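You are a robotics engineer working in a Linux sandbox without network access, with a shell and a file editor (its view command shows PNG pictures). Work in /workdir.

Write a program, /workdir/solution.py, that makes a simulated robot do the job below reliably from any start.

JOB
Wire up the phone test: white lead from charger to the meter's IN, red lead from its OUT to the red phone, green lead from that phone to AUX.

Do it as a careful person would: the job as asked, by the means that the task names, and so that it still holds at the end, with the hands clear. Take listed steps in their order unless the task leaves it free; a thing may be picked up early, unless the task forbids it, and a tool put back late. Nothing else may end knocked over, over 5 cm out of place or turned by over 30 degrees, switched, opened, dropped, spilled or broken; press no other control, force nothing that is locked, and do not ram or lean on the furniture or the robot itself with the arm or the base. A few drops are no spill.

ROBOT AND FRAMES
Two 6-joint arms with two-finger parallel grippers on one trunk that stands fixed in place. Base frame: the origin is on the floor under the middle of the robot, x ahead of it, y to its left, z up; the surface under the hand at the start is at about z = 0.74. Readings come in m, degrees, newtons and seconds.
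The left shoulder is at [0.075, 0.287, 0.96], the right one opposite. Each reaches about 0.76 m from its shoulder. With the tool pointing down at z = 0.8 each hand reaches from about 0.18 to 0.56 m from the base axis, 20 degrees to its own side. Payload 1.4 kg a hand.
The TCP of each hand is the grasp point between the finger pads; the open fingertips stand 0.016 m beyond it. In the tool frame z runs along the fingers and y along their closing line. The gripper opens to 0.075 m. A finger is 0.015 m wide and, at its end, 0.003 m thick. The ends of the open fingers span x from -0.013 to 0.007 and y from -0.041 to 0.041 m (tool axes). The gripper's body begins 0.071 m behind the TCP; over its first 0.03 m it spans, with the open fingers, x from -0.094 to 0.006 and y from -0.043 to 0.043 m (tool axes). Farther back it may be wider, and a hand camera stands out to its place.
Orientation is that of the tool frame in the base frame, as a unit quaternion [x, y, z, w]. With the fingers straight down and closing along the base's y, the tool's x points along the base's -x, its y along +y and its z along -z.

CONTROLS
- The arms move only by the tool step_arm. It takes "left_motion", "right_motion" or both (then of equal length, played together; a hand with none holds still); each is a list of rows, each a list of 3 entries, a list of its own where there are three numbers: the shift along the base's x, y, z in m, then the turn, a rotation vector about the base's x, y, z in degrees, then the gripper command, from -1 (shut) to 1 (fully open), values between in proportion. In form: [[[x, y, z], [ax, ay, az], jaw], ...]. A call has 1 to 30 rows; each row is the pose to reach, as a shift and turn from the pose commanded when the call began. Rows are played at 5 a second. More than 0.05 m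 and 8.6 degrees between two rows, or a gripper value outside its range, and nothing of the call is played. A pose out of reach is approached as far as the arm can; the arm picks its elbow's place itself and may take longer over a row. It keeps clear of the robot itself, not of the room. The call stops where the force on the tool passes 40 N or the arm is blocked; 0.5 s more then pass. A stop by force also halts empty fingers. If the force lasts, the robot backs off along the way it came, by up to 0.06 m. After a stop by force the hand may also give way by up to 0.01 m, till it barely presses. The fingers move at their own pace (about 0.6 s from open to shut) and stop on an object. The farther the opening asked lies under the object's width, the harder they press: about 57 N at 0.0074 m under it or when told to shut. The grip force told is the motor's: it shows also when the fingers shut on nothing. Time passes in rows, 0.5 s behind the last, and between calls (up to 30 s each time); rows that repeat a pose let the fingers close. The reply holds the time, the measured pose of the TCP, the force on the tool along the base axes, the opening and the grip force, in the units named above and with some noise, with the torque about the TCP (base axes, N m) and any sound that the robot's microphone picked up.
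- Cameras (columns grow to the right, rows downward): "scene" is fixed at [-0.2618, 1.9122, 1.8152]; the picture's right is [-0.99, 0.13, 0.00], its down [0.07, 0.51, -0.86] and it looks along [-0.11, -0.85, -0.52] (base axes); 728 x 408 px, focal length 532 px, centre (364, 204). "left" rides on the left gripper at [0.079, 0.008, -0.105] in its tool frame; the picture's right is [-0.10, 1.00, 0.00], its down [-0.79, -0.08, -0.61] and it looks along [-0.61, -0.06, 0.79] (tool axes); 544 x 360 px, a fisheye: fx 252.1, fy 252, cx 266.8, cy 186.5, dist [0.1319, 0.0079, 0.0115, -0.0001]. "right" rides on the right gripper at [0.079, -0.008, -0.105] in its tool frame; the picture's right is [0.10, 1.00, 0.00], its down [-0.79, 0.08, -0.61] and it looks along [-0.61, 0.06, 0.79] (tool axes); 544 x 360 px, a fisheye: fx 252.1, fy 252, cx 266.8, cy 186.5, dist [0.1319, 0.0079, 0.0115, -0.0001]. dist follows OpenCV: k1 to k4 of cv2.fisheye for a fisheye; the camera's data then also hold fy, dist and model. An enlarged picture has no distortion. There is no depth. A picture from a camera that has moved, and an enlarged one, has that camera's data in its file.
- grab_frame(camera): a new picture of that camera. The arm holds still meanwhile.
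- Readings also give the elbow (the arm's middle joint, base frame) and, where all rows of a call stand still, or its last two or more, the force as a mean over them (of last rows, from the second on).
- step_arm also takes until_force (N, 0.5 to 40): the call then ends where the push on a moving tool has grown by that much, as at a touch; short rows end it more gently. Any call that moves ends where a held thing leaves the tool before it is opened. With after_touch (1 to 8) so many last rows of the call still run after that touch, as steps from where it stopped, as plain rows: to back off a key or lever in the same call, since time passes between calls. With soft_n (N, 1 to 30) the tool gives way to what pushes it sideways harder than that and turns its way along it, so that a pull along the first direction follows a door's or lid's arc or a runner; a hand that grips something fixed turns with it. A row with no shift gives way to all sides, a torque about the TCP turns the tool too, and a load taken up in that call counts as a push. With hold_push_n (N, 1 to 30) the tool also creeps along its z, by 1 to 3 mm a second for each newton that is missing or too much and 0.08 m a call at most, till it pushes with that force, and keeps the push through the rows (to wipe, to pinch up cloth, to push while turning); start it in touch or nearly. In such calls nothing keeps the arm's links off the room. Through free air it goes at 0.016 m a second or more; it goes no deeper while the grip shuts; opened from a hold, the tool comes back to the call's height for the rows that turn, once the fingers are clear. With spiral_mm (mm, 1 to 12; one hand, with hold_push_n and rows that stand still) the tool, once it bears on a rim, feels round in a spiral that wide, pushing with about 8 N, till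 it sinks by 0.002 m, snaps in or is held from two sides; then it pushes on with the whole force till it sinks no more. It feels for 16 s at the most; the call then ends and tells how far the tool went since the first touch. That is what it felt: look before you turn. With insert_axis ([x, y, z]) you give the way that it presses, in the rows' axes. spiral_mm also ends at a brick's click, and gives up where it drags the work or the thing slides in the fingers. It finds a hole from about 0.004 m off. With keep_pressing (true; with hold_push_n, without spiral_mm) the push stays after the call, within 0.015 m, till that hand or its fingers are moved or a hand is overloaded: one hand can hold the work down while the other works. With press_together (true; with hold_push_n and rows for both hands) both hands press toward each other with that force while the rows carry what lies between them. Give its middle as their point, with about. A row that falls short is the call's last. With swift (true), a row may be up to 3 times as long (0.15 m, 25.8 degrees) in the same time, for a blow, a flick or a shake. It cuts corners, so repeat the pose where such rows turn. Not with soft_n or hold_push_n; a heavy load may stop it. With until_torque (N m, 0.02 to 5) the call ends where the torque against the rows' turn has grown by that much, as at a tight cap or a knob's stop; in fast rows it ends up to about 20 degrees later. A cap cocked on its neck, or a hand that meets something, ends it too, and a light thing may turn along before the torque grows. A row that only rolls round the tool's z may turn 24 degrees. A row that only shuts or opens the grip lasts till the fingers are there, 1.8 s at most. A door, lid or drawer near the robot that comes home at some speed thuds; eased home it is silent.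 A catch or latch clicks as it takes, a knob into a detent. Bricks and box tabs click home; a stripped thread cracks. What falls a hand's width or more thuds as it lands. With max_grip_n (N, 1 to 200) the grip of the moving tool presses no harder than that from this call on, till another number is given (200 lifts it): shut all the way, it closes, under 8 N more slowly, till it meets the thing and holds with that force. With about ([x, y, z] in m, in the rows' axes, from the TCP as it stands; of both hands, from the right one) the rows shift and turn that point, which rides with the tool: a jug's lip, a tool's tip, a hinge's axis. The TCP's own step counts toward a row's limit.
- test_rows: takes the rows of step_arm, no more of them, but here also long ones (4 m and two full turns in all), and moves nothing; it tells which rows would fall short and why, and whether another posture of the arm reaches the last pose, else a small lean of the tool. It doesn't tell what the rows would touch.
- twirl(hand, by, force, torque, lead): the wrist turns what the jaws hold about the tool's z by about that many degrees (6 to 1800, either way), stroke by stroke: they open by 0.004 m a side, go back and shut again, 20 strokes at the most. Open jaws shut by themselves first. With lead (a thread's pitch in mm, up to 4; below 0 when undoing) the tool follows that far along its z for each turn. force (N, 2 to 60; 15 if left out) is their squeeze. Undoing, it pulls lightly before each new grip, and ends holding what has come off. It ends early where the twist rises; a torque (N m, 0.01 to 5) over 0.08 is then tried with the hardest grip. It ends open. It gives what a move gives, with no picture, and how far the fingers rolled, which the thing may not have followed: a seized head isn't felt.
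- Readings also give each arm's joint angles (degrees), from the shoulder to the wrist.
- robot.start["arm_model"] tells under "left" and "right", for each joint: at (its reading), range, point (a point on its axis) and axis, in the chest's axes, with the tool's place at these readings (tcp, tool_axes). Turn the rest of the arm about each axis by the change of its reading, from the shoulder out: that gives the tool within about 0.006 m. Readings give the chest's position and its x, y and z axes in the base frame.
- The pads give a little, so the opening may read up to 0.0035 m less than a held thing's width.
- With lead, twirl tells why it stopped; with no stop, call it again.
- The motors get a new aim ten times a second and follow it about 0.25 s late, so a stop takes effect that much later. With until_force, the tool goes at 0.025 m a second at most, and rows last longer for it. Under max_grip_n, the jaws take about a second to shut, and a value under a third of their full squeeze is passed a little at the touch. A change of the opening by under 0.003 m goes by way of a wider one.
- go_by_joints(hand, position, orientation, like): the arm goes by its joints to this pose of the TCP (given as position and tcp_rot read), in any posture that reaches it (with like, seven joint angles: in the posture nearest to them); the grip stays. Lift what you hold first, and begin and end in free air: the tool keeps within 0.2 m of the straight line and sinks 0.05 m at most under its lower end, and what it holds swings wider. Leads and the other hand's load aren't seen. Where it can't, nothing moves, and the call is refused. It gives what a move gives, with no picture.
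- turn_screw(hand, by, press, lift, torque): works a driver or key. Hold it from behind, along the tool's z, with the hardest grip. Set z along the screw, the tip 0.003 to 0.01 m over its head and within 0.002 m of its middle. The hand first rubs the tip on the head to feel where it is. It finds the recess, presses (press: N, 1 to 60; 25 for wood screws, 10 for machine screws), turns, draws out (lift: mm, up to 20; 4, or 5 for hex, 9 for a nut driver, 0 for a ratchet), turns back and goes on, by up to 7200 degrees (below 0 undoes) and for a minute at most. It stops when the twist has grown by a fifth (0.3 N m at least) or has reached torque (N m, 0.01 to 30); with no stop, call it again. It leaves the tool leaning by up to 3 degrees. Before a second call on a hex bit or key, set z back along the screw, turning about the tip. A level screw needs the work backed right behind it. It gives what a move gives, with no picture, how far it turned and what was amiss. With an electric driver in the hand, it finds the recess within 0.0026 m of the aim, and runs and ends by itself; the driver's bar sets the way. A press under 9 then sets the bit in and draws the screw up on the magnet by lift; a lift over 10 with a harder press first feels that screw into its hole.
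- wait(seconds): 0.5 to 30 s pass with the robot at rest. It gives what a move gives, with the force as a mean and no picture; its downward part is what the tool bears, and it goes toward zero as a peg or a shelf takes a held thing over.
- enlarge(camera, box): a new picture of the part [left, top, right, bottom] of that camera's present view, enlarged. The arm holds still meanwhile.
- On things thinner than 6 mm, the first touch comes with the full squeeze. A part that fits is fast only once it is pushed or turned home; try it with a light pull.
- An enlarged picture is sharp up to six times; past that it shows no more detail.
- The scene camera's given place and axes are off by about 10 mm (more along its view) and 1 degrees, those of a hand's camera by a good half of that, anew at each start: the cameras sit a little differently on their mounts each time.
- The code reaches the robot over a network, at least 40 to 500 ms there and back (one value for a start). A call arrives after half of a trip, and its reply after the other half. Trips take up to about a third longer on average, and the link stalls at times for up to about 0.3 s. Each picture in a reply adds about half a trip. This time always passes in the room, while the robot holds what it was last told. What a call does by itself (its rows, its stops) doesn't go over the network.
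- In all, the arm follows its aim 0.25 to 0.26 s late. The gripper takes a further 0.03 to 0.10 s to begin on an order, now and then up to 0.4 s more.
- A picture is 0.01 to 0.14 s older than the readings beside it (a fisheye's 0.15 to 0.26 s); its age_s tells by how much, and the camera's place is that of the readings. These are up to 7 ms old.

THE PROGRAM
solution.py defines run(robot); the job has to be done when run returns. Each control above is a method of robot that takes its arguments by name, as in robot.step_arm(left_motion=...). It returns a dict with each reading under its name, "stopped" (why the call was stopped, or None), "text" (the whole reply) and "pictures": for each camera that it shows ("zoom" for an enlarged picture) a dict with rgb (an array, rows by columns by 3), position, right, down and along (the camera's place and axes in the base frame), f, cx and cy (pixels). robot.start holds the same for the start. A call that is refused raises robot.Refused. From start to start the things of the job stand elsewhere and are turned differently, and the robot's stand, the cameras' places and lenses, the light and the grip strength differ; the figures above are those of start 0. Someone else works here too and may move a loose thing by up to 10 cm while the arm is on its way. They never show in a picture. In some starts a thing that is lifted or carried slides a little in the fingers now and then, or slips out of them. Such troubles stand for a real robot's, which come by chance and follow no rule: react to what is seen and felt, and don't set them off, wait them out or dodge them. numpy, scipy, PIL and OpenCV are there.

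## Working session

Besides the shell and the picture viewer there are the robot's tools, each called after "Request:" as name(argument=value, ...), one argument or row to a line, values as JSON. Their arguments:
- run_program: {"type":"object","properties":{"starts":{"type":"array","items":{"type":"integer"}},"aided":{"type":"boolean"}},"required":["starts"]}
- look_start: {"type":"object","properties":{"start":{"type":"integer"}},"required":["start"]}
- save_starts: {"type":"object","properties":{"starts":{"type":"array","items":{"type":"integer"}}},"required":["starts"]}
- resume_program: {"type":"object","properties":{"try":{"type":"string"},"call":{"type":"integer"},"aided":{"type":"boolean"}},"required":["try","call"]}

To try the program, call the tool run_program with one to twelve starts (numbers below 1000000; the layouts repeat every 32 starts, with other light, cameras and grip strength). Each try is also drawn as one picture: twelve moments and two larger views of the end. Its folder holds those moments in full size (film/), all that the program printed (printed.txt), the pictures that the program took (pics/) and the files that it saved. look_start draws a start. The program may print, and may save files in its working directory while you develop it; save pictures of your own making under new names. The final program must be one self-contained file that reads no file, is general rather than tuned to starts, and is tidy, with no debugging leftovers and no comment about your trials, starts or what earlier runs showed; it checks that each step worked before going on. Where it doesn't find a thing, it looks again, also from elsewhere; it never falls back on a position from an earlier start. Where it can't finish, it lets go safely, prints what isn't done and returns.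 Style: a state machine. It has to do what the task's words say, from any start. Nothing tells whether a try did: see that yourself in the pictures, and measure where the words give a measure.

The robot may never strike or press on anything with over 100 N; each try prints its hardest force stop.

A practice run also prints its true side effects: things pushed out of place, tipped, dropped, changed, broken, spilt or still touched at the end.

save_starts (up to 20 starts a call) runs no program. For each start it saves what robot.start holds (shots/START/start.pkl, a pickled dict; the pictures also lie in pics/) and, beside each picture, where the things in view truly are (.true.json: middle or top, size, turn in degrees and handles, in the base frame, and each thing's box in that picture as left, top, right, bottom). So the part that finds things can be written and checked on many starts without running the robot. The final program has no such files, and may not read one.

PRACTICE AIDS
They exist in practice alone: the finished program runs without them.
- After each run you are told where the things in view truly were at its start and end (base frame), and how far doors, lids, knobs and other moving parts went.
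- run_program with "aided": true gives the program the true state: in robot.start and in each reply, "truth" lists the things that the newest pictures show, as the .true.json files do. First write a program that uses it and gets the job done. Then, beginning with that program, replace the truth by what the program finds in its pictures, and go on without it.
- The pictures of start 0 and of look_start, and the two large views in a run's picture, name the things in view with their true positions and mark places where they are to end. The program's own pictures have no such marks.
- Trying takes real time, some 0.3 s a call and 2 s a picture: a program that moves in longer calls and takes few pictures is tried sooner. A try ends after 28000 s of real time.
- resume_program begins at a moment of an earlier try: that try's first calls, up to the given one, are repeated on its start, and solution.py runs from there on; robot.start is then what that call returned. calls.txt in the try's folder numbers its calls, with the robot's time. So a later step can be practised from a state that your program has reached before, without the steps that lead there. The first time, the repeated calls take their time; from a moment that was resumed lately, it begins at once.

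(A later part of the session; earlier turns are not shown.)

```bash
cd /workdir && cat src/d_things.py src/e_hand.py
```

```text
# ---------------------------------------------------------------- the things of the job

TABLE_Z = 0.74
SOCKET_Z = TABLE_Z + 40 * MM
DECK_X, DECK_Z, SHOULDER_X = 0.158, 0.845, 0.11
RED, GREEN, WHITE = (1.0, -0.5, -0.5), (-0.5, 1.0, -0.5), (0.1, 0.3, 0.6)
YELLOW, DARK, STEEL, ANY = (0.6, 0.3, -0.9), (-0.4, -0.4, -0.2), (0.0, 0.6, 0.4), (0.0, 0.0, 0.0)


def stroke(corners, colour=BRIGHT, closed=True):
    """Edge points along corners given in millimetres."""
    return Edges.along(np.asarray(corners, float) * MM, 0.9 * MM, colour, closed=closed)


def letters(text):
    shapes = [np.array([pair.split(",") for pair in shape.split()], float) / 10 for shape in text.split("/")]
    return [stroke(np.insert(shape, 0, 0, axis=1)) for shape in shapes]


def slot(y, width, height, colour=BRIGHT, turning=1):
    """The border of a rectangle on a face; the colour lies outside it, or inside with turning -1."""
    return stroke([(0, y + a * width / 2, b * height / 2) for a, b in ((1, 1), (-1, 1), (-1, -1), (1, -1))][::turning], colour)


def oval(y, z, across, up, colour=BRIGHT, turning=1):
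    around = np.linspace(0, 2 * np.pi * turning, 24 if across < 10 else 60, endpoint=False)
    return stroke(np.c_[0 * around, y + across * np.cos(around), z + up * np.sin(around)], colour)


class Look:
    """A bolted-down device: x runs into its face, y to the left, z up, from its first socket."""

    def __init__(self, scale, low, high, colour, marks):
        self.low, self.high = np.array(low) * MM * scale, np.array(high) * MM * scale
        self.corners = block(low, high, 2.0) * scale
        self.colour, self.marks = colour, Edges.join(marks)
        self.marks.points *= scale
        self.middle = np.array([0, (self.low[1] + self.high[1]) / 2, 0])

    def fine(self, place):
        return self.marks

    def coarse(self, place):
        if self.colour is None:
            return self.marks
        return Edges.join([self.marks, silhouette(self.corners, place, 0.003, self.colour)])


LOOKS = {
    "charger": Look(1.045, (0, -35.3, -36), (95, 35.3, 34), WHITE, letters(CHARGER_PRINT) + [slot(0, 12.8, 5.5)]),
    "meter": Look(1.048, (0, -73, -36), (82, 21, 34), YELLOW,
                  letters(METER_PRINT) + [slot(0, 9.2, 3.4), slot(-51.9, 12.8, 5.4)]),
    "phone": Look(1.034, (0, -44, -36), (150, 37, 8), None, [
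        slot(0, 9.1, 3.4), slot(0, 10.7, 5.0, STEEL, -1), oval(-28, 0, 2.1, 2.1), oval(-28, 0, 2.9, 2.9, STEEL, -1),
        stroke([(0.3, 24, -3.6), (0.3, -32, -3.6)], RED, False), stroke([(2.7, -31, 4.4), (2.7, 23, 4.4)], RED, False),
        stroke([(10, 30.9, 4.4), (87, 30.9, 4.4)], RED, False), stroke([(87, -38.6, 4.4), (10, -38.6, 4.4)], RED, False),
        stroke([(58.3, 12.4, 5), (36.6, 10.9, 5), (39.3, -27.8, 5), (61, -26.3, 5)]),
        stroke([(30.3, -32, -38.3), (30.3, 20, -38.3)], BRIGHT, False)]),
    "speaker": Look(1.052, (0, -92, -36), (66, 23, 43), DARK, letters(SPEAKER_PRINT) + [
        oval(0, 0, 2.05, 2.05), oval(0, 0, 2.9, 2.9, turning=-1), oval(-56.2, 2.6, 26.7, 28.8),
        oval(-56.2, 2.6, 28.6, 30.7, turning=-1), stroke([(0, -57, -35.9), (0, 19, -35.9)], BRIGHT, False)]),
}


class Shape:
    """A plug: x runs along it to its tip, from the middle of its body's front."""

    def __init__(self, name, size, body, metal, sleeve):
        self.name, self.body, self.metal, self.sleeve = name, body, metal, sleeve
        self.length, self.width, self.height = np.array(size) * MM
        self.reach = metal[:, 0].max()
        self.cord = lathe((sleeve[:, 0].min() / MM, 2), (sleeve[:, 0].min() / MM - 30, 2))

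    def outline(self, place, colour, with_metal=False):
        solids, parts = [self.body, self.sleeve] + [self.metal] * with_metal, []
        for solid in solids:
            edges = silhouette(solid, place, 0.003, colour, 0.5 if solid is self.sleeve else 1.0)
            points = carry(place, edges.points)
            covered = [covers(other, place, points, 0.003) for other in solids + [self.cord] if other is not solid]
            parts.append(edges.only(~np.any(covered, axis=0)))
        return Edges.join(parts)


WIDE = Shape("wide plug", (28, 16, 9), block((-28, -8, -4.5), (0, 8, 4.5), 2.0),
             wedge((0, 12, 4.6), (7.1, 12, 4.6), (9.1, 10.7, 1.5)), lathe((-28, 3.35), (-37, 2.55)))
SMALL = Shape("small plug", (25.7, 12.4, 7.9), block((-25.7, -6.2, -3.95), (0, 6.2, 3.95), 2.0),
              wedge((0, 8.3, 2.4), (4.6, 8.3, 2.4), (6.5, 7, 1)), lathe((-25.7, 3.35), (-35.9, 2.45)))
JACK = Shape("jack plug", (25.6, 8.8, 8.8), lathe((0, 4.1), (-0.3, 4.38), (-25.3, 4.38), (-25.6, 4.1)),
             lathe((0, 1.75), (11.8, 1.75), (13.3, 1.1), (14, 0.2)), lathe((-25.6, 3.3), (-34.7, 2.55)))
CORD_WIDTH = 4 * MM


class Link:
    """A plug and its socket, at an offset along its device. Beside that socket's y lies the plug's berth on the bench:
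    the least, best and greatest y from where it can be picked up without touching what is plugged in before it."""

    def __init__(self, lead, colour, shape, device, offset, berth, socket):
        self.colour, self.shape, self.device = colour, shape, device
        self.offset, self.berth = offset * MM, np.array(berth) * MM
        self.name = f"the {lead} lead's {shape.name} in {socket}"

    @property
    def earlier(self):
        return LINKS[:LINKS.index(self)]

    @property
    def partner(self):
        return LINKS[LINKS.index(self) ^ 1]

    @property
    def side(self):
        """1 for the left end of a lead, -1 for its right end."""
        return -1 if self.partner in self.earlier else 1

    @property
    def other_colours(self):
        return {WHITE, RED, GREEN} - {self.colour}

    def renderings(self, picture, with_metal=False):
        """The forms of a picture in which the plug may show best, each with the plug's outline in it."""
        yield picture, lambda place: self.shape.outline(place, self.colour)
        if self.colour == WHITE:
            yield picture.blueness(), lambda place: self.shape.outline(place, self.colour, with_metal)


LINKS = [Link("white", WHITE, WIDE, "charger", 0, (-50, 25, 90), "the charger"),
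         Link("white", WHITE, SMALL, "meter", 0, (-20, 35, 75), "the meter's IN"),
         Link("red", RED, WIDE, "meter", -54.4, (-70, -15, 10), "the meter's OUT"),
         Link("red", RED, SMALL, "phone", 0, (-30, 10, 55), "the red phone"),
         Link("green", GREEN, JACK, "phone", -28.95, (-95, -55, -15), "the red phone"),
         Link("green", GREEN, JACK, "speaker", 0, (-95, -45, 40), "AUX")]


class Bench:
    """The devices as far as they are found, and the plugs that sit in them."""

    def __init__(self):
        self.devices, self.plugged = {}, []

    def socket(self, link):
        return self.devices[link.device] @ shift(y=link.offset)

    def berth(self, link):
        """Where a plug best lies before it is plugged in."""
        return self.socket(link) @ shift(-0.08, link.berth[1], TABLE_Z + link.shape.height / 2 - SOCKET_Z)

    def front(self, y):
        """The x of the row of faces at a given y."""
        places = sorted((place[1, 3], place[0, 3]) for place in self.devices.values())
        return np.interp(y, *zip(*places))

    def middle(self, name):
        """The y of a device's middle."""
        return carry(self.devices[name], LOOKS[name].middle)[1]

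    def nearest(self, y):
        """The names of the devices, by their distance from a given y."""
        return sorted(self.devices, key=lambda name: abs(self.middle(name) - y))

    def bodies(self):
        """Corners of the convex things that stand over the bench."""
        return ([carry(place, LOOKS[name].corners) for name, place in self.devices.items()]
                + [carry(self.socket(link), part) for link in self.plugged for part in (link.shape.body, link.shape.sleeve)])

    def clear(self, points, margin, to_come=()):
        """Whether points keep off the devices, the plugs in them with their hanging cords, and the robot's own body."""
        boxes = [(place, LOOKS[name].low, LOOKS[name].high) for name, place in self.devices.items()]
        boxes += [(self.socket(link), np.array([-95, -6, -40]) * MM, np.array([0, 6, 4]) * MM) for link in [*self.plugged, *to_come]]
        boxes += [(np.eye(4), -np.ones(3), np.array(high)) for high in ((DECK_X, 1, DECK_Z), (SHOULDER_X, 1, 1))]
        for place, low, high in boxes:
            local = carry(inverse(place), points)
            if np.all((local > low - margin) & (local < high + margin), axis=1).any():
                return False
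        return True


# ---------------------------------------------------------------- the hands

JOINTS = [0, 1, 3, 4, 5, 6]
JOINT_STIFFNESS = np.array([338.0, 250.0, 250.0, 13.0, 15.0, 13.0])
JOINT_DOUBT = np.array([0.4, 0.4, 0.4, 3.0, 3.0, 3.0]) * DEG
FULL_OPENING = 0.075
FINGERS_DOWN = pose(rotation=np.diag([-1.0, 1.0, -1.0]))
HEEL = np.array([7.0, 0.0, 16.0]) * MM
FINGER_TIP = ((16, -3.9, 7, 2.7), (14, -5.6, 7, 3.2), (-9, -25.5, 6.5, 7.4))
FINGER_ROOT = ((-9, -25.5, 6.5, 7.4), (-40, -63, 6.5, 22), (-62, -90, 6.5, 28))
PALM = block((-94, -48, -90), (6.5, 48, -60))
CAMERA_CASE = block((58, -30, -147), (118, 30, -87), 29)


class Setback(Exception):
    """A step did not go as it should."""


def finger(side, opening, sections):
    """Corners of a piece of a finger, from (z, front x, back x, thickness) in the tool's frame."""
    return np.array([(x, side * (opening / MM / 2 + y), z) for z, front, back, thickness in sections
                     for x, y in ((front, 0), (back - 0.5, 0), (back, thickness), ((front + back) / 2, thickness))]) * MM


def gripper(opening):
    """The convex pieces of the gripper."""
    return [finger(side, opening, part) for side in (-1, 1) for part in (FINGER_TIP, FINGER_ROOT)] + [PALM]


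def hand_points(opening):
    """Points all over the gripper and its camera, in the tool's frame."""
    parts = np.linspace(0, 0.5, 6)[:, None, None, None]
    clouds = [(piece + parts * (piece[:, None] - piece)).reshape(-1, 3) for piece in gripper(opening)]
    return np.concatenate(clouds + [CAMERA_CASE])


def stance(position, yaw=0.0, tilt=0.0):
    """A tool pose with the fingers tilted forward from straight down."""
    return pose(position) @ turn(yaw, -tilt) @ FINGERS_DOWN


def between(start, end, part):
    swing = Rotation.from_matrix(end[:3, :3] @ start[:3, :3].T).as_rotvec()
    return pose(start[:3, 3] + part * (end[:3, 3] - start[:3, 3]),
                Rotation.from_rotvec(part * swing).as_matrix() @ start[:3, :3])


def difference(start, end):
    """Shift and rotation vector, in the base's axes, that lead from one pose to another."""
    return np.r_[end[:3, 3] - start[:3, 3], Rotation.from_matrix(end[:3, :3] @ start[:3, :3].T).as_rotvec()]


def moved(place, step):
    """A pose after a shift and a turn about its own origin, in the base's axes."""
    return pose(place[:3, 3] + step[:3], Rotation.from_rotvec(step[3:]).as_matrix() @ place[:3, :3])


class Arm:
    """The kinematics of one arm."""

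    def __init__(self, start, side):
        model = start["arm_model"][side]
        chest = pose(start["chest position"], np.array(start["chest axes"]).T)
        self.at = np.radians(model["at"])[JOINTS]
        self.limits = np.radians(model["range"])[JOINTS]
        self.points = carry(chest, model["point"])[JOINTS]
        self.axes = unit(np.array(model["axis"])[JOINTS] @ chest[:3, :3].T)
        self.tool = chest @ pose(model["tcp"], Rotation.from_matrix(np.array(model["tool_axes"]).T).as_matrix())

    def forward(self, joints):
        """The tool's pose and the Jacobian."""
        chain, points, axes = np.eye(4), [], []
        for point, axis, angle in zip(self.points, self.axes, joints - self.at):
            points.append(carry(chain, point))
            axes.append(chain[:3, :3] @ axis)
            chain = chain @ pose(point, Rotation.from_rotvec(axis * angle).as_matrix()) @ pose(-point)
        tool = chain @ self.tool
        return tool, np.c_[np.cross(axes, tool[:3, 3] - np.array(points)), axes].T

    def solve(self, goal, joints):
        """Joint angles for a pose, near the given ones; None if it is out of reach."""
        for _ in range(30):
            tool, jacobian = self.forward(joints)
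            miss = difference(tool, goal)
            if np.abs(miss).max() < 1e-4:
                inside = (joints > self.limits[:, 0] + 2 * DEG) & (joints < self.limits[:, 1] - 2 * DEG)
                return joints if inside.all() else None
            step = np.linalg.solve(jacobian.T @ jacobian + 1e-4 * np.eye(6), jacobian.T @ miss)
            joints = joints + step / max(1.0, np.abs(step).max() / 0.4)
        return None


class Hand:
    """One arm with its gripper and camera. Poses are true ones: the readings with their known error taken out."""

    def __init__(self, robot, side):
        self.robot, self.side, self.arm = robot, side, Arm(robot.start, side)
        self.sign = 1 if side == "left" else -1
        self.heard, self.offsets, self.bias = "", np.zeros(6), np.zeros(6)
        self.note(robot.start)
        self.aim, self.opening = self.read, FULL_OPENING
        self.lens = Picture(robot.start["pictures"][side])
        self.mount = self.told_mount = inverse(self.read) @ self.lens.told

    def note(self, reply):
        self.read = pose(reply[self.side + "_position"], Rotation.from_quat(reply[self.side + "_tcp_rot"]).as_matrix())
        self.joints = np.radians(reply[self.side + "_joint angles"])[JOINTS]
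        self.error = self.error_at(self.joints)
        self.width = reply[self.side + "_width"]
        self.force = np.array(reply.get(self.side + "_mean force", reply[self.side + "_ft_force"]))
        self.heard += str(reply.get("heard", ""))

    @property
    def place(self):
        return moved(self.read, self.error)

    @property
    def camera(self):
        return self.place @ self.mount

    def error_at(self, joints):
        """The shift and turn from the tool's reading to its true pose."""
        return self.arm.forward(joints)[1] @ self.offsets + self.bias

    def readings(self, *goals):
        """What the arm will read at each of these poses; None if it cannot go through them."""
        joints, readings = self.joints, []
        for goal in goals:
            joints = self.arm.solve(moved(goal, -self.error_at(joints)), joints)
            if joints is None:
                return None
            readings.append(moved(goal, -self.error_at(joints)))
        return readings

    def drive(self, aims, step=0.03, rest=2, opening=None):
        """Lead the motors' aim through poses, by rows no longer than step."""
        self.opening = self.opening if opening is None else opening
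        path = [self.aim]
        for aim in aims:
            start, change = path[-1], difference(path[-1], aim)
            count = int(max(np.linalg.norm(change[:3]) / step, np.linalg.norm(change[3:]) / (7 * DEG))) + 1
            path += [between(start, aim, (k + 1) / count) for k in range(count)]
        path = path[1:] + path[-1:] * rest
        for first in range(0, len(path), 30):
            changes = [difference(self.aim, aim) for aim in path[first:first + 30]]
            rows = [[change[:3].tolist(), np.degrees(change[3:]).tolist(), 2 * self.opening / FULL_OPENING - 1]
                    for change in changes]
            reply = self.robot.step_arm(**{self.side + "_motion": rows})
            self.note(reply)
            if reply["stopped"] or "out of reach" in reply["text"]:
                self.aim = self.read
                raise Setback(reply["stopped"] or "a pose is out of reach")
            self.aim = path[first + len(rows) - 1]

    def go(self, *goals, **options):
        """Move through poses by what the readings lack of them, which also takes up the joints' sag."""
        self.aim = self.read
        self.drive(self.readings(*goals) or [moved(goal, -self.error) for goal in goals], **options)

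    def nudge(self, step, rest=1):
        """Move the motors' aim on by a shift and a turn in the base's axes."""
        self.drive([moved(self.aim, step)], rest=rest)

    def grip(self, opening):
        self.drive([], rest=4, opening=opening)

    def spring(self, point, force):
        """The change of aim with which the soft joints press at a point with a force, and the tool does not turn."""
        tool, jacobian = self.arm.forward(self.joints)
        wrench = np.r_[force, np.cross(point - self.place[:3, 3], force)]
        return difference(tool, self.arm.forward(self.joints + jacobian.T @ wrench / JOINT_STIFFNESS)[0])

    def anchor(self, seen, known):
        """Correct the readings so that a thing seen from the camera lies at its known pose.
        What the joints' offsets can explain is laid on them, so that it carries over to other postures."""
        error = difference(self.read, known @ inverse(seen) @ inverse(self.mount))
        log("  error", error[:3] * 1e3, error[3:] / DEG)
        if np.any(np.abs(error) > spread(0.05, 13 * DEG)):
            self.error, self.offsets, self.bias = np.zeros((3, 6))
            raise Setback("what the camera sees does not agree with the readings")
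        jacobian = self.arm.forward(self.joints)[1]
        doubt = jacobian * JOINT_DOUBT ** 2
        self.offsets = doubt.T @ np.linalg.solve(doubt @ jacobian.T + np.diag(spread(8 * MM, 0.7 * DEG) ** 2), error)
        self.error, self.bias = error, error - jacobian @ self.offsets

    def look(self, point, radius):
        """An enlarged picture round a point of the base frame; radius is an angle."""
        middle = self.lens.pixels(carry(inverse(self.camera), point))
        half = np.clip(radius * self.lens.focal[0], 45, 170)
        middle = np.clip(middle, half, [self.lens.width - half, self.lens.height - half])
        reply = self.robot.enlarge(camera=self.side, box=[int(v) for v in (*(middle - half), *(middle + half))])
        self.heard += str(reply.get("heard", ""))
        picture = Picture(reply["pictures"]["zoom"])
        self.read = picture.told @ inverse(self.told_mount)
        picture.place = self.camera
        return picture

    def hides(self, points, margin=0.006):
        """Which points of the camera's frame lie behind the fingers or the gripper's body."""
        return np.any([covers(piece, inverse(self.mount), points, margin) for piece in gripper(self.width)], axis=0)
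```

```bash
cd /workdir && cat src/f_see.py dev_rec.py build.sh lay.sh lg.sh lf.sh
```

```text
# ---------------------------------------------------------------- seeing

def find_mount(hand):
    """Place the camera on the hand from where it sees the tips of the open fingers."""
    tool, heels, rays = inverse(hand.told_mount), [], []
    for side in (-1, 1):
        tip = finger(side, FULL_OPENING, FINGER_TIP)

        def outline(place):
            edges = silhouette(tip, place, 0.002, DARK)
            return edges.only(edges.points[:, 2] > -8 * MM)

        heel = HEEL + (0, side * FULL_OPENING / 2, 0)
        picture = hand.look(carry(hand.place, heel - (0, 0, 6 * MM)), 0.2)
        guess = tool
        for radius in (170, 40, 20):
            slid, _ = slide_outline(picture, outline, [shift(z=z * MM) @ guess for z in (0, -5, 5)], radius)
            guess = pose(carry(slid, heel) - carry(tool, heel)) @ tool
        fit = max((fit_pose(picture, outline, shift(z=z * MM) @ guess, spread(5 * MM, 0.5 * DEG), (12, 8, 6, 4, 3, 2))
                   for z in (0, -2, 2)), key=Fit.merit)
        dbg("tip", picture, outline, fit.place)
        log("  tip", fit.share, fit.count, pv(inverse(tool) @ guess), pv(inverse(tool) @ fit.place))
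        if fit.share < 0.7:
            return False
        heels.append(heel)
        rays.append(unit(carry(fit.place, heel)))

    def misses(step):
        return np.r_[(unit(carry(tool @ from_vector(step), heels)) - rays).ravel() / 0.0005, step / spread(6 * MM, 0.5 * DEG)]

    hand.mount = inverse(tool @ from_vector(least_squares(misses, np.zeros(6), x_scale=MM).x))
    return True


def find_device(hand, picture, look):
    """Search a wide picture for a device and fit it in a closer one; gives its pose in the camera's frame, or None."""
    camera = inverse(picture.place)
    guesses = [camera @ pose((x, picture.place[1, 3] + y, SOCKET_Z)) @ turn(roll=roll)
               for x in np.arange(0.43, 0.63, 0.025) for y in np.arange(-0.13, 0.17, 0.065) for roll in (-3 * DEG, 3 * DEG)]
    guess, score = slide_outline(picture, look.coarse, guesses, 45)
    log("  wide", score, pv(picture.place @ guess))
    if score < 0.25:
        return None
    middle = carry(guess, look.middle)
    close = hand.look(carry(picture.place, middle), 0.07 / np.linalg.norm(middle))
    for _ in range(2):
        guesses = [pose(middle * farther) @ guess @ turn(yaw, 0, roll) for farther in (-0.05, -0.025, 0, 0.025, 0.05)
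                   for yaw in (-5 * DEG, 0, 5 * DEG) for roll in (-3 * DEG, 0, 3 * DEG)]
        guess, _ = slide_outline(close, look.coarse, guesses, 40, hand.hides)
        fit = fit_pose(close, look.coarse, guess, spread(0.02, 5 * DEG), (8, 6, 4), hand.hides)
        fit = fit_pose(close, look.fine, fit.place, spread(0.02, 5 * DEG), (5, 4, 3, 2, 2), hand.hides)
        dbg("find", close, look.fine, fit.place, hand.hides)
        log("  close", fit.share, fit.count, pv(picture.place @ fit.place))
        if fit.share > 0.8 and fit.count > 150:
            return fit.place
    return None


def track_device(hand, look, place, radius, hidden):
    """Fit a device that is expected within a radius of a pose, and anchor the hand on it; gives the picture, or None."""
    middle = carry(place, 0.77 * look.middle - (0, 0, 8 * MM))
    picture = hand.look(middle, 0.062 / np.linalg.norm(middle - hand.camera[:3, 3]))
    guess = inverse(picture.place) @ place
    pixels = int(radius / np.linalg.norm(guess[:3, 3]) * picture.focal[0]) + 4
    guesses = [pose(guess[:3, 3] * farther) @ guess @ turn(roll=roll)
               for farther in (0, -0.025, 0.025, -0.05, 0.05) for roll in (0, -2 * DEG, 2 * DEG)]
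    start, _ = slide_outline(picture, look.coarse, guesses, pixels, hidden)
    prior = pose(start[:3, 3], guess[:3, :3])
    fit = fit_pose(picture, look.fine, start, spread(4 * MM, 0.5 * DEG), (6, 4, 3, 2, 2), hidden, prior)
    dbg("dev", picture, look.fine, fit.place, hidden)
    log("  device", fit.share, fit.count, pv(inverse(guess) @ fit.place))
    if fit.share < 0.6 or fit.count < 40:
        return None
    hand.anchor(fit.place, place)
    picture.place = hand.camera
    return picture


class TopView:
    """The bench as seen from straight above, a pixel a millimetre: how much each spot has each lead's colour."""

    def __init__(self, hand, picture, middle, radius, bodies):
        xs, ys = (np.arange(value - radius, value + radius, MM) for value in middle[:2])
        self.grid = np.dstack([*np.meshgrid(xs, ys, indexing="ij"), np.full((len(xs), len(ys)), TABLE_Z + 4 * MM)])
        self.camera = inverse(picture.place)
        pixels = picture.pixels(carry(self.camera, self.grid))
        seen = picture.holds(pixels) & ~self.where(hand.hides) & ~np.any([self.behind(body) for body in bodies], axis=0)
        colours = sample(picture.rgb, pixels)
        usual = np.median(colours[seen], axis=0) + 1 if seen.any() else np.ones(3)
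        colours[~seen] = usual
        bare = cv2.medianBlur(np.clip(colours * 110 / usual, 0, 255).astype(np.uint8), 71) * usual / 110
        red, green, blue = np.moveaxis(np.log((colours + 8) / (bare + 8)).astype(np.float32), 2, 0)
        fields = {WHITE: np.minimum((blue - 0.15) / 0.25, (blue - red + 0.05) / 0.1),
                  RED: (red - green - 0.15) / 0.3, GREEN: (green - red - 0.15) / 0.3}
        self.fields = {colour: np.clip(field, 0, 1) * seen for colour, field in fields.items()}

    def where(self, test):
        """A test on points of the camera's frame, made at every other spot and spread over all."""
        points = carry(self.camera, self.grid[::2, ::2])
        found = test(points.reshape(-1, 3)).reshape(points.shape[:2])
        return found.repeat(2, axis=0).repeat(2, axis=1)[:self.grid.shape[0], :self.grid.shape[1]]

    def behind(self, body):
        return self.where(lambda points: covers(body, self.camera, points, 0.004))

    def erase(self, body):
        keep = ~self.behind(body)
        self.fields = {colour: field * keep for colour, field in self.fields.items()}

    def at(self, points, colours):
        """The strongest of these colours at each point."""
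        pixels = (points - self.grid[0, 0])[None, :, 1::-1] / MM
        return np.max([sample(self.fields[colour], pixels)[0] for colour in colours], axis=0)

    def littered(self, place, along, across, colours):
        """Square millimetres of these colours in a rectangle of a pose's frame."""
        spots = [(x, y, 0) for x in np.arange(*along, MM) for y in np.arange(*across, MM)]
        return np.sum(self.at(carry(place, spots), colours) > 0.5)

    def plugs(self, link):
        """Poses that look like a link's plug, the likeliest first."""
        shape, yaws = link.shape, np.arange(-180, 180, 10) * DEG
        scores = np.array([cv2.filter2D(self.fields[link.colour], -1, plug_stamp(shape, yaw), borderType=cv2.BORDER_CONSTANT)
                           for yaw in yaws])
        best, guesses = scores.max(axis=0), []
        while len(guesses) < 4 and best.max() > 0.5:
            cell = np.unravel_index(best.argmax(), best.shape)
            yaw = yaws[scores[:, cell[0], cell[1]].argmax()]
            log("  guess", float(best.max()), self.grid[cell] * 1e3, yaw / DEG)
            guesses.append(pose((*self.grid[cell][:2], TABLE_Z + shape.height / 2)) @ turn(yaw) @ shift(shape.length / 2))
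            best[np.linalg.norm(self.grid - self.grid[cell], axis=2) < 27 * MM] = 0
        return guesses

    def course(self, link, plug):
        """Poses 5 mm apart along a lead, from the front of a plug as far as its cord can be followed."""
        places = [plug @ shift(-x * MM) for x in range(0, 40, 5)]
        ahead = np.array([(-x, y, 0) for x in range(3, 14) for y in (-1, 0, 1)]) * MM
        bends = np.arange(-25, 26, 2.5) * DEG
        while len(places) < 44:
            scores = [self.at(carry(places[-1] @ turn(bend), ahead), [link.colour]).mean() - 0.2 * abs(bend) for bend in bends]
            if max(scores) < 0.25:
                break
            places.append(places[-1] @ turn(bends[np.argmax(scores)]) @ shift(-5 * MM))
        return places

    def overlap(self, link, course, width):
        """Square millimetres of other leads on each piece of a strip along the near half of a lead's course."""
        places = (course + [course[-1] @ shift(-x * MM) for x in (5, 10)])[:35]
        return np.array([self.littered(place, (-4.5 * MM, 0), ((MM - width) / 2, width / 2), link.other_colours) for place in places])

    def sweeps_over(self, link, pivot, start, end):
        """Whether a lead that is swung about a pivot from one point to another passes over another lead."""
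        points = [pivot + out * (start + on * (end - start) - pivot) for out, on in product(np.linspace(0.25, 1, 40), np.linspace(0, 1, 40))]
        return np.sum(self.at(np.array(points), link.other_colours) > 0.5) > 10


def plug_stamp(shape, yaw):
    """Weights that sum a colour over a plug's body and cord, less that colour round about."""
    rows, columns = np.mgrid[-32:33, -32:33] * MM
    along = rows * np.cos(yaw) + columns * np.sin(yaw)
    across = np.abs(columns * np.cos(yaw) - rows * np.sin(yaw))
    end, side = shape.length / 2, shape.width / 2
    areas = ((0.85, (np.abs(along) < end - MM) & (across < side - 0.5 * MM)),
             (0.15, (along < -end) & (along > -end - 14 * MM) & (across < 2 * MM)),
             (-0.6, (np.abs(along) < end) & (across > side + MM) & (across < side + 4 * MM)),
             (-0.3, (along < -end - 3 * MM) & (along > -end - 14 * MM) & (across > 4.5 * MM) & (across < 8 * MM)),
             (-0.1, (along > end + 3 * MM) & (along < end + 17 * MM) & (across < 3 * MM)))
    return sum(weight * area / area.sum() for weight, area in areas).astype(np.float32)


def fit_lying_plug(hand, picture, link, place, radius):
    """Fit a plug that is expected within a radius of a pose, flat or else nose down; gives its pose in the base frame."""
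    guess, back = inverse(picture.place) @ place, shift(-link.shape.length / 2)
    fit, scale = Fit(guess), picture.focal[0] / np.linalg.norm(guess[:3, 3])
    reaches = np.maximum(np.array([1.2, 0.9, 0.6, 0.4, 0.3, 0.3]) * MM * scale, 2)
    for pitch, leeway, edge in ((0, 1, 1), (11, 5, 1.3), (24, 5, 1.3)):
        guesses = [pose(guess[:3, 3] * farther) @ guess @ back @ turn(yaw * DEG) @ inverse(back) @ turn(pitch=pitch * DEG)
                   for farther in (0, -0.05, 0.05) for yaw in (0, -7, 7)]
        for rendering, outline in link.renderings(picture):
            start, _ = slide_outline(rendering, outline, guesses, int(radius * scale), hand.hides)
            other = fit_pose(rendering, outline, start, [0.01] * 3 + [1 * DEG, leeway * DEG, 10 * DEG], reaches, hand.hides)
            fit = other if other.merit() > edge * fit.merit() else fit
        if fit.share > 0.9:
            break
    dbg("plug", picture, outline, fit.place, hand.hides)
    fit.place = picture.place @ fit.place
    log("  plug", fit.share, fit.count, pv(fit.place))
    return fit


def confirm_plug(hand, link, guess):
    """Take a close look at what seems to be a link's plug; gives its pose on the bench, or None."""
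    middle = carry(guess, (-link.shape.length / 2, 0, 0))
    picture = hand.look(middle, 0.15)
    fit = fit_lying_plug(hand, picture, link, guess, 6 * MM)
    if fit.share < 0.7 or fit.count < 25 or abs(fit.place[2, 3] - guess[2, 3]) > 0.025:
        return None
    if fit.share < 0.95 and link.partner.shape is not link.shape:
        if fit_lying_plug(hand, picture, link.partner, guess, 6 * MM).share > fit.share:
            return None
    ray = fit.place[:3, 3] - picture.place[:3, 3]
    return upright(pose(ray * (guess[2, 3] - fit.place[2, 3]) / ray[2]) @ fit.place, guess[2, 3])


def fit_held_plug(hand, link, held):
    """Fit the plug between the fingers; gives its pose in the hand."""
    def hidden(points):
        return hand.hides(points, 0.003)

    picture = hand.look(carry(hand.place @ held, (-0.6 * link.shape.length, 0, 0)), 0.1)
    back, widths, fits = shift(-0.7 * link.shape.length), [4 * MM, 2 * MM, 2 * MM, 1 * DEG, 5 * DEG, 1 * DEG], []
    for rendering, outline in link.renderings(picture, with_metal=True):
        for pitch in (0, -6, 6, -13, 13):
            guess = inverse(hand.mount) @ held @ back @ turn(pitch=pitch * DEG) @ inverse(back)
            start, _ = slide_outline(rendering, outline, [guess], 40, hidden)
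            fits.append(fit_pose(rendering, outline, start, widths, (10, 7, 5, 3, 3), hidden))
    fit = max(fits, key=Fit.merit)
    dbg("held", picture, outline, fit.place, hidden)
    fit.place = hand.mount @ fit.place
    return fit


def seat_error(hand, picture, link, socket):
    """How far a plug's rear end shows from where it is when the plug is home; None if the socket shows no plug."""
    guess, widths = inverse(picture.place) @ socket, [0.01] * 3 + [1 * DEG, 2 * DEG, 5 * DEG]
    fits = [fit_pose(picture, lambda place: link.shape.outline(place, ANY), guess, widths, (5, 4, 3, 2), hand.hides)]
    for rendering, outline in link.renderings(picture):
        guesses = [pose(guess[:3, 3] * farther) @ guess @ turn(yaw * DEG) for farther in (0, -0.04) for yaw in (0, -6, 6)]
        start, _ = slide_outline(rendering, outline, guesses, 25, hand.hides)
        fits.append(fit_pose(rendering, outline, start, widths, (5, 4, 3, 2), hand.hides))
    fit = max(fits, key=Fit.merit)
    dbg("seat", picture, outline, fit.place, hand.hides)
    seen, home = (carry(place, (-link.shape.length, 0, 0)) for place in (fit.place, guess))
    log("  seat", [round(f.share, 2) for f in fits], fit.count, pv(inverse(guess) @ fit.place), np.linalg.norm(np.cross(unit(seen), home)) * 1e3)
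    return np.linalg.norm(np.cross(unit(seen), home)) if fit.share > 0.6 else None


import pickle as _pk
_CAP = globals().get('_CAP', 1800)
class _Cap(BaseException): pass
class _Rec:
    t = 0
    def __init__(s, r):
        s.r, s.start, s.Refused, s.f, s.n = r, r.start, r.Refused, open('rec.pkl', 'wb'), 0
        _pk.dump(('start', {}, r.start), s.f)
    def __getattr__(s, name):
        def call(**kw):
            s.n += 1
            try:
                out = getattr(s.r, name)(**kw)
            except s.Refused as e:
                _pk.dump((name, kw, 'REFUSED ' + str(e)), s.f); s.f.flush(); raise
            s.t = out.get('t', s.t)
            if s.t > _CAP: raise _Cap
            lean = dict(out)
            if out.get('pictures'): lean['pictures'] = {k: {a: b for a, b in v.items() if a != 'rgb'} for k, v in out['pictures'].items()}
            _pk.dump((name, kw, lean), s.f); s.f.flush()
            return out
        return call
_run = run
_R = None
def run(robot):
    global _R
    _R = _Rec(robot)
    try: _run(_R)
    except _Cap: print('dev time cap')
_logf = None
def log(*a):
    global _logf
    if _logf is None: _logf = open('log.txt', 'w')
    with np.printoptions(precision=1, suppress=True, linewidth=200):
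        print(_R.n if _R else '', *[round(x, 2) if isinstance(x, float) else x for x in a], file=_logf, flush=True)
def pv(T):
    return np.r_[T[:3, 3] * 1e3, np.degrees(angles(T))]
def dbg(name, picture, outline, place, hidden=None):
    pass
#!/bin/bash
cd /workdir; cat src/[a-g]_*.py "$@" dev_rec.py > solution.py
#!/bin/bash
./lf.sh $1 25 ${2:-9999} | sed '/ LINK /q' | grep -E 'FOUND|review| pin [1-9]|grip|lay|width|ready|SETBACK|WITHDRAW' | tr '\n' ' ' | sed -E 's/([0-9]+) FOUND/\n\1 F/g; s/ [0-9]+ (review|pin|grip|lay|width|ready)/ \1/g; s/(bare|careful) True//g; s/(taken|crossing|cord|placed|tangled) False//g; s/True/T/g; s/False/F/g; s/\.[0-9]?([] ])/\1/g; s/ +/ /g' | cut -c1-190 | grep -v 'ready T'
#!/bin/bash
# lg.sh run [from to]: brief log
awk -v a=${2:-0} -v b=${3:-99999} '$1>=a && $1<=b' runs/$1/log.txt | grep -vE '^[0-9]+   |^[0-9]+ [A-Z_]+$|aligned' | sed -E 's/ +/ /g; s/\[ /[/g; s/ \]/]/g' | cut -c1-150
#!/bin/bash
awk -v a=${2:-0} -v b=${3:-99999} '$1>=a && $1<=b' runs/$1/log.txt | sed -E 's/ +/ /g; s/\[ /[/g; s/ \]/]/g' | cut -c1-170
```

Request:
run_program(
  starts=[13,17,21,23],
)

```text
start 13: the program ran to its end; ended at 1283 s after 735 calls; force stops 0; side effects: none; picture: runs/023_start13/film.png
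truly, at the start (base frame, m): white lead middle [0.317, 0.119, 0.743]; white wide plug middle [0.439, 0.142, 0.744], turned -98.0 degrees; white small plug middle [0.381, 0.038, 0.744], turned -107.0 degrees; red lead middle [0.311, 0.019, 0.742]; red wide plug middle [0.407, 0.085, 0.744], turned -86.0 degrees; red small plug middle [0.411, -0.035, 0.744], turned -86.0 degrees; green lead middle [0.365, -0.307, 0.742]; green jack plug middle [0.419, -0.198, 0.744], turned -55.0 degrees; green jack plug middle [0.478, -0.303, 0.744], turned -55.0 degrees; new charging board middle [0.4, 0.45, 0.751], turned -90.0 degrees; burnt charging board middle [0.35, 0.34, 0.743], turned -90.0 degrees; board rest middle [0.4, 0.45, 0.744], turned -90.0 degrees; phone leaflet middle [0.616, 0.64, 0.882], turned -90.0 degrees
truly, at the end (base frame, m): white lead middle [0.418, 0.057, 0.76]; white wide plug middle [0.511, 0.13, 0.78], turned -90.0 degrees; white small plug middle [0.511, -0.013, 0.78], turned -90.0 degrees; red lead middle [0.417, -0.14, 0.761]; red wide plug middle [0.511, -0.067, 0.78], turned -90.0 degrees; red small plug middle [0.511, -0.211, 0.78], turned -90.0 degrees; green lead middle [0.417, -0.306, 0.76]; green jack plug middle [0.514, -0.24, 0.78], turned -90.0 degrees; green jack plug middle [0.514, -0.37, 0.78], turned -89.0 degrees; burnt charging board middle [0.35, 0.34, 0.743], turned -90.0 degrees; new charging board middle [0.4, 0.45, 0.751], turned -90.0 degrees; board rest middle [0.4, 0.45, 0.744], turned -90.0 degrees; phone leaflet middle [0.616, 0.64, 0.882], turned -90.0 degrees
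All three leads are plugged in.

start 17: the program ran to its end; ended at 887 s after 586 calls; force stops 0; side effects: none; picture: runs/023_start17/film.png
truly, at the start (base frame, m): white lead middle [0.226, 0.076, 0.743]; white wide plug middle [0.316, 0.158, 0.744], turned -74.0 degrees; white small plug middle [0.325, 0.04, 0.744], turned -74.0 degrees; red lead middle [0.293, 0.05, 0.742]; red wide plug middle [0.407, 0.082, 0.744], turned -103.0 degrees; red small plug middle [0.368, -0.032, 0.744], turned -103.0 degrees; green lead middle [0.345, -0.211, 0.742]; green jack plug middle [0.466, -0.221, 0.744], turned -123.0 degrees; green jack plug middle [0.391, -0.315, 0.744], turned -123.0 degrees; burnt charging board middle [0.3, 0.44, 0.743], turned -90.0 degrees; new charging board middle [0.35, 0.55, 0.751], turned -90.0 degrees; board rest middle [0.35, 0.55, 0.744], turned -90.0 degrees; phone leaflet middle [0.566, 0.74, 0.882], turned -90.0 degrees
truly, at the end (base frame, m): white lead middle [0.368, 0.157, 0.759]; white wide plug middle [0.461, 0.23, 0.78], turned -90.0 degrees; white small plug middle [0.461, 0.087, 0.78], turned -90.0 degrees; red lead middle [0.367, -0.04, 0.761]; red wide plug middle [0.461, 0.033, 0.78], turned -90.0 degrees; red small plug middle [0.461, -0.111, 0.78], turned -90.0 degrees; green lead middle [0.367, -0.205, 0.76]; green jack plug middle [0.464, -0.14, 0.78], turned -90.0 degrees; green jack plug middle [0.464, -0.27, 0.78], turned -90.0 degrees; burnt charging board middle [0.3, 0.44, 0.743], turned -90.0 degrees; new charging board middle [0.35, 0.55, 0.751], turned -90.0 degrees; board rest middle [0.35, 0.55, 0.744], turned -90.0 degrees
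All three leads are plugged in.

start 21: the program ran to its end; ended at 953 s after 499 calls; force stops 0; side effects: none; picture: runs/023_start21/film.png
truly, at the start (base frame, m): white lead middle [0.259, 0.194, 0.742]; white wide plug middle [0.32, 0.295, 0.744], turned -60.0 degrees; white small plug middle [0.368, 0.189, 0.744], turned -60.0 degrees; red lead middle [0.325, -0.018, 0.742]; red wide plug middle [0.41, 0.066, 0.744], turned -75.0 degrees; red small plug middle [0.43, -0.053, 0.744], turned -75.0 degrees; green lead middle [0.216, -0.075, 0.742]; green jack plug middle [0.335, -0.045, 0.745], turned -106.0 degrees; green jack plug middle [0.291, -0.161, 0.744], turned -105.0 degrees; burnt charging board middle [0.3, 0.49, 0.743], turned -90.0 degrees; board rest middle [0.35, 0.6, 0.744], turned -90.0 degrees; new charging board middle [0.35, 0.6, 0.751], turned -90.0 degrees
truly, at the end (base frame, m): white lead middle [0.368, 0.207, 0.76]; white wide plug middle [0.461, 0.28, 0.78], turned -90.0 degrees; white small plug middle [0.461, 0.137, 0.78], turned -90.0 degrees; red lead middle [0.367, 0.01, 0.76]; red wide plug middle [0.461, 0.083, 0.78], turned -90.0 degrees; red small plug middle [0.461, -0.061, 0.78], turned -90.0 degrees; green lead middle [0.367, -0.155, 0.76]; green jack plug middle [0.464, -0.09, 0.78], turned -90.0 degrees; green jack plug middle [0.464, -0.22, 0.779], turned -89.0 degrees; burnt charging board middle [0.3, 0.49, 0.743], turned -90.0 degrees; board rest middle [0.35, 0.6, 0.744], turned -90.0 degrees; new charging board middle [0.35, 0.6, 0.751], turned -90.0 degrees
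All three leads are plugged in.

start 23: the program ran to its end; ended at 935 s after 592 calls; force stops 0; side effects: none; picture: runs/023_start23/film.png
truly, at the start (base frame, m): white lead middle [0.233, 0.111, 0.743]; white wide plug middle [0.323, 0.186, 0.744], turned -79.0 degrees; white small plug middle [0.334, 0.071, 0.744], turned -78.0 degrees; red lead middle [0.325, 0.086, 0.742]; red wide plug middle [0.442, 0.108, 0.744], turned -109.0 degrees; red small plug middle [0.392, -0.002, 0.744], turned -109.0 degrees; green lead middle [0.26, -0.214, 0.742]; green jack plug middle [0.348, -0.13, 0.744], turned -75.0 degrees; green jack plug middle [0.368, -0.249, 0.744], turned -75.0 degrees; burnt charging board middle [0.3, 0.49, 0.743], turned -90.0 degrees
truly, at the end (base frame, m): white lead middle [0.368, 0.207, 0.76]; white wide plug middle [0.461, 0.28, 0.78], turned -90.0 degrees; white small plug middle [0.461, 0.137, 0.78], turned -90.0 degrees; red lead middle [0.367, 0.01, 0.76]; red wide plug middle [0.461, 0.083, 0.78], turned -90.0 degrees; red small plug middle [0.461, -0.061, 0.78], turned -90.0 degrees; green lead middle [0.367, -0.155, 0.76]; green jack plug middle [0.464, -0.09, 0.78], turned -90.0 degrees; green jack plug middle [0.464, -0.22, 0.78], turned -90.0 degrees; burnt charging board middle [0.3, 0.49, 0.743], turned -90.0 degrees; board rest middle [0.35, 0.6, 0.744], turned -90.0 degrees; new charging board middle [0.35, 0.6, 0.751], turned -90.0 degrees
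All three leads are plugged in.
```

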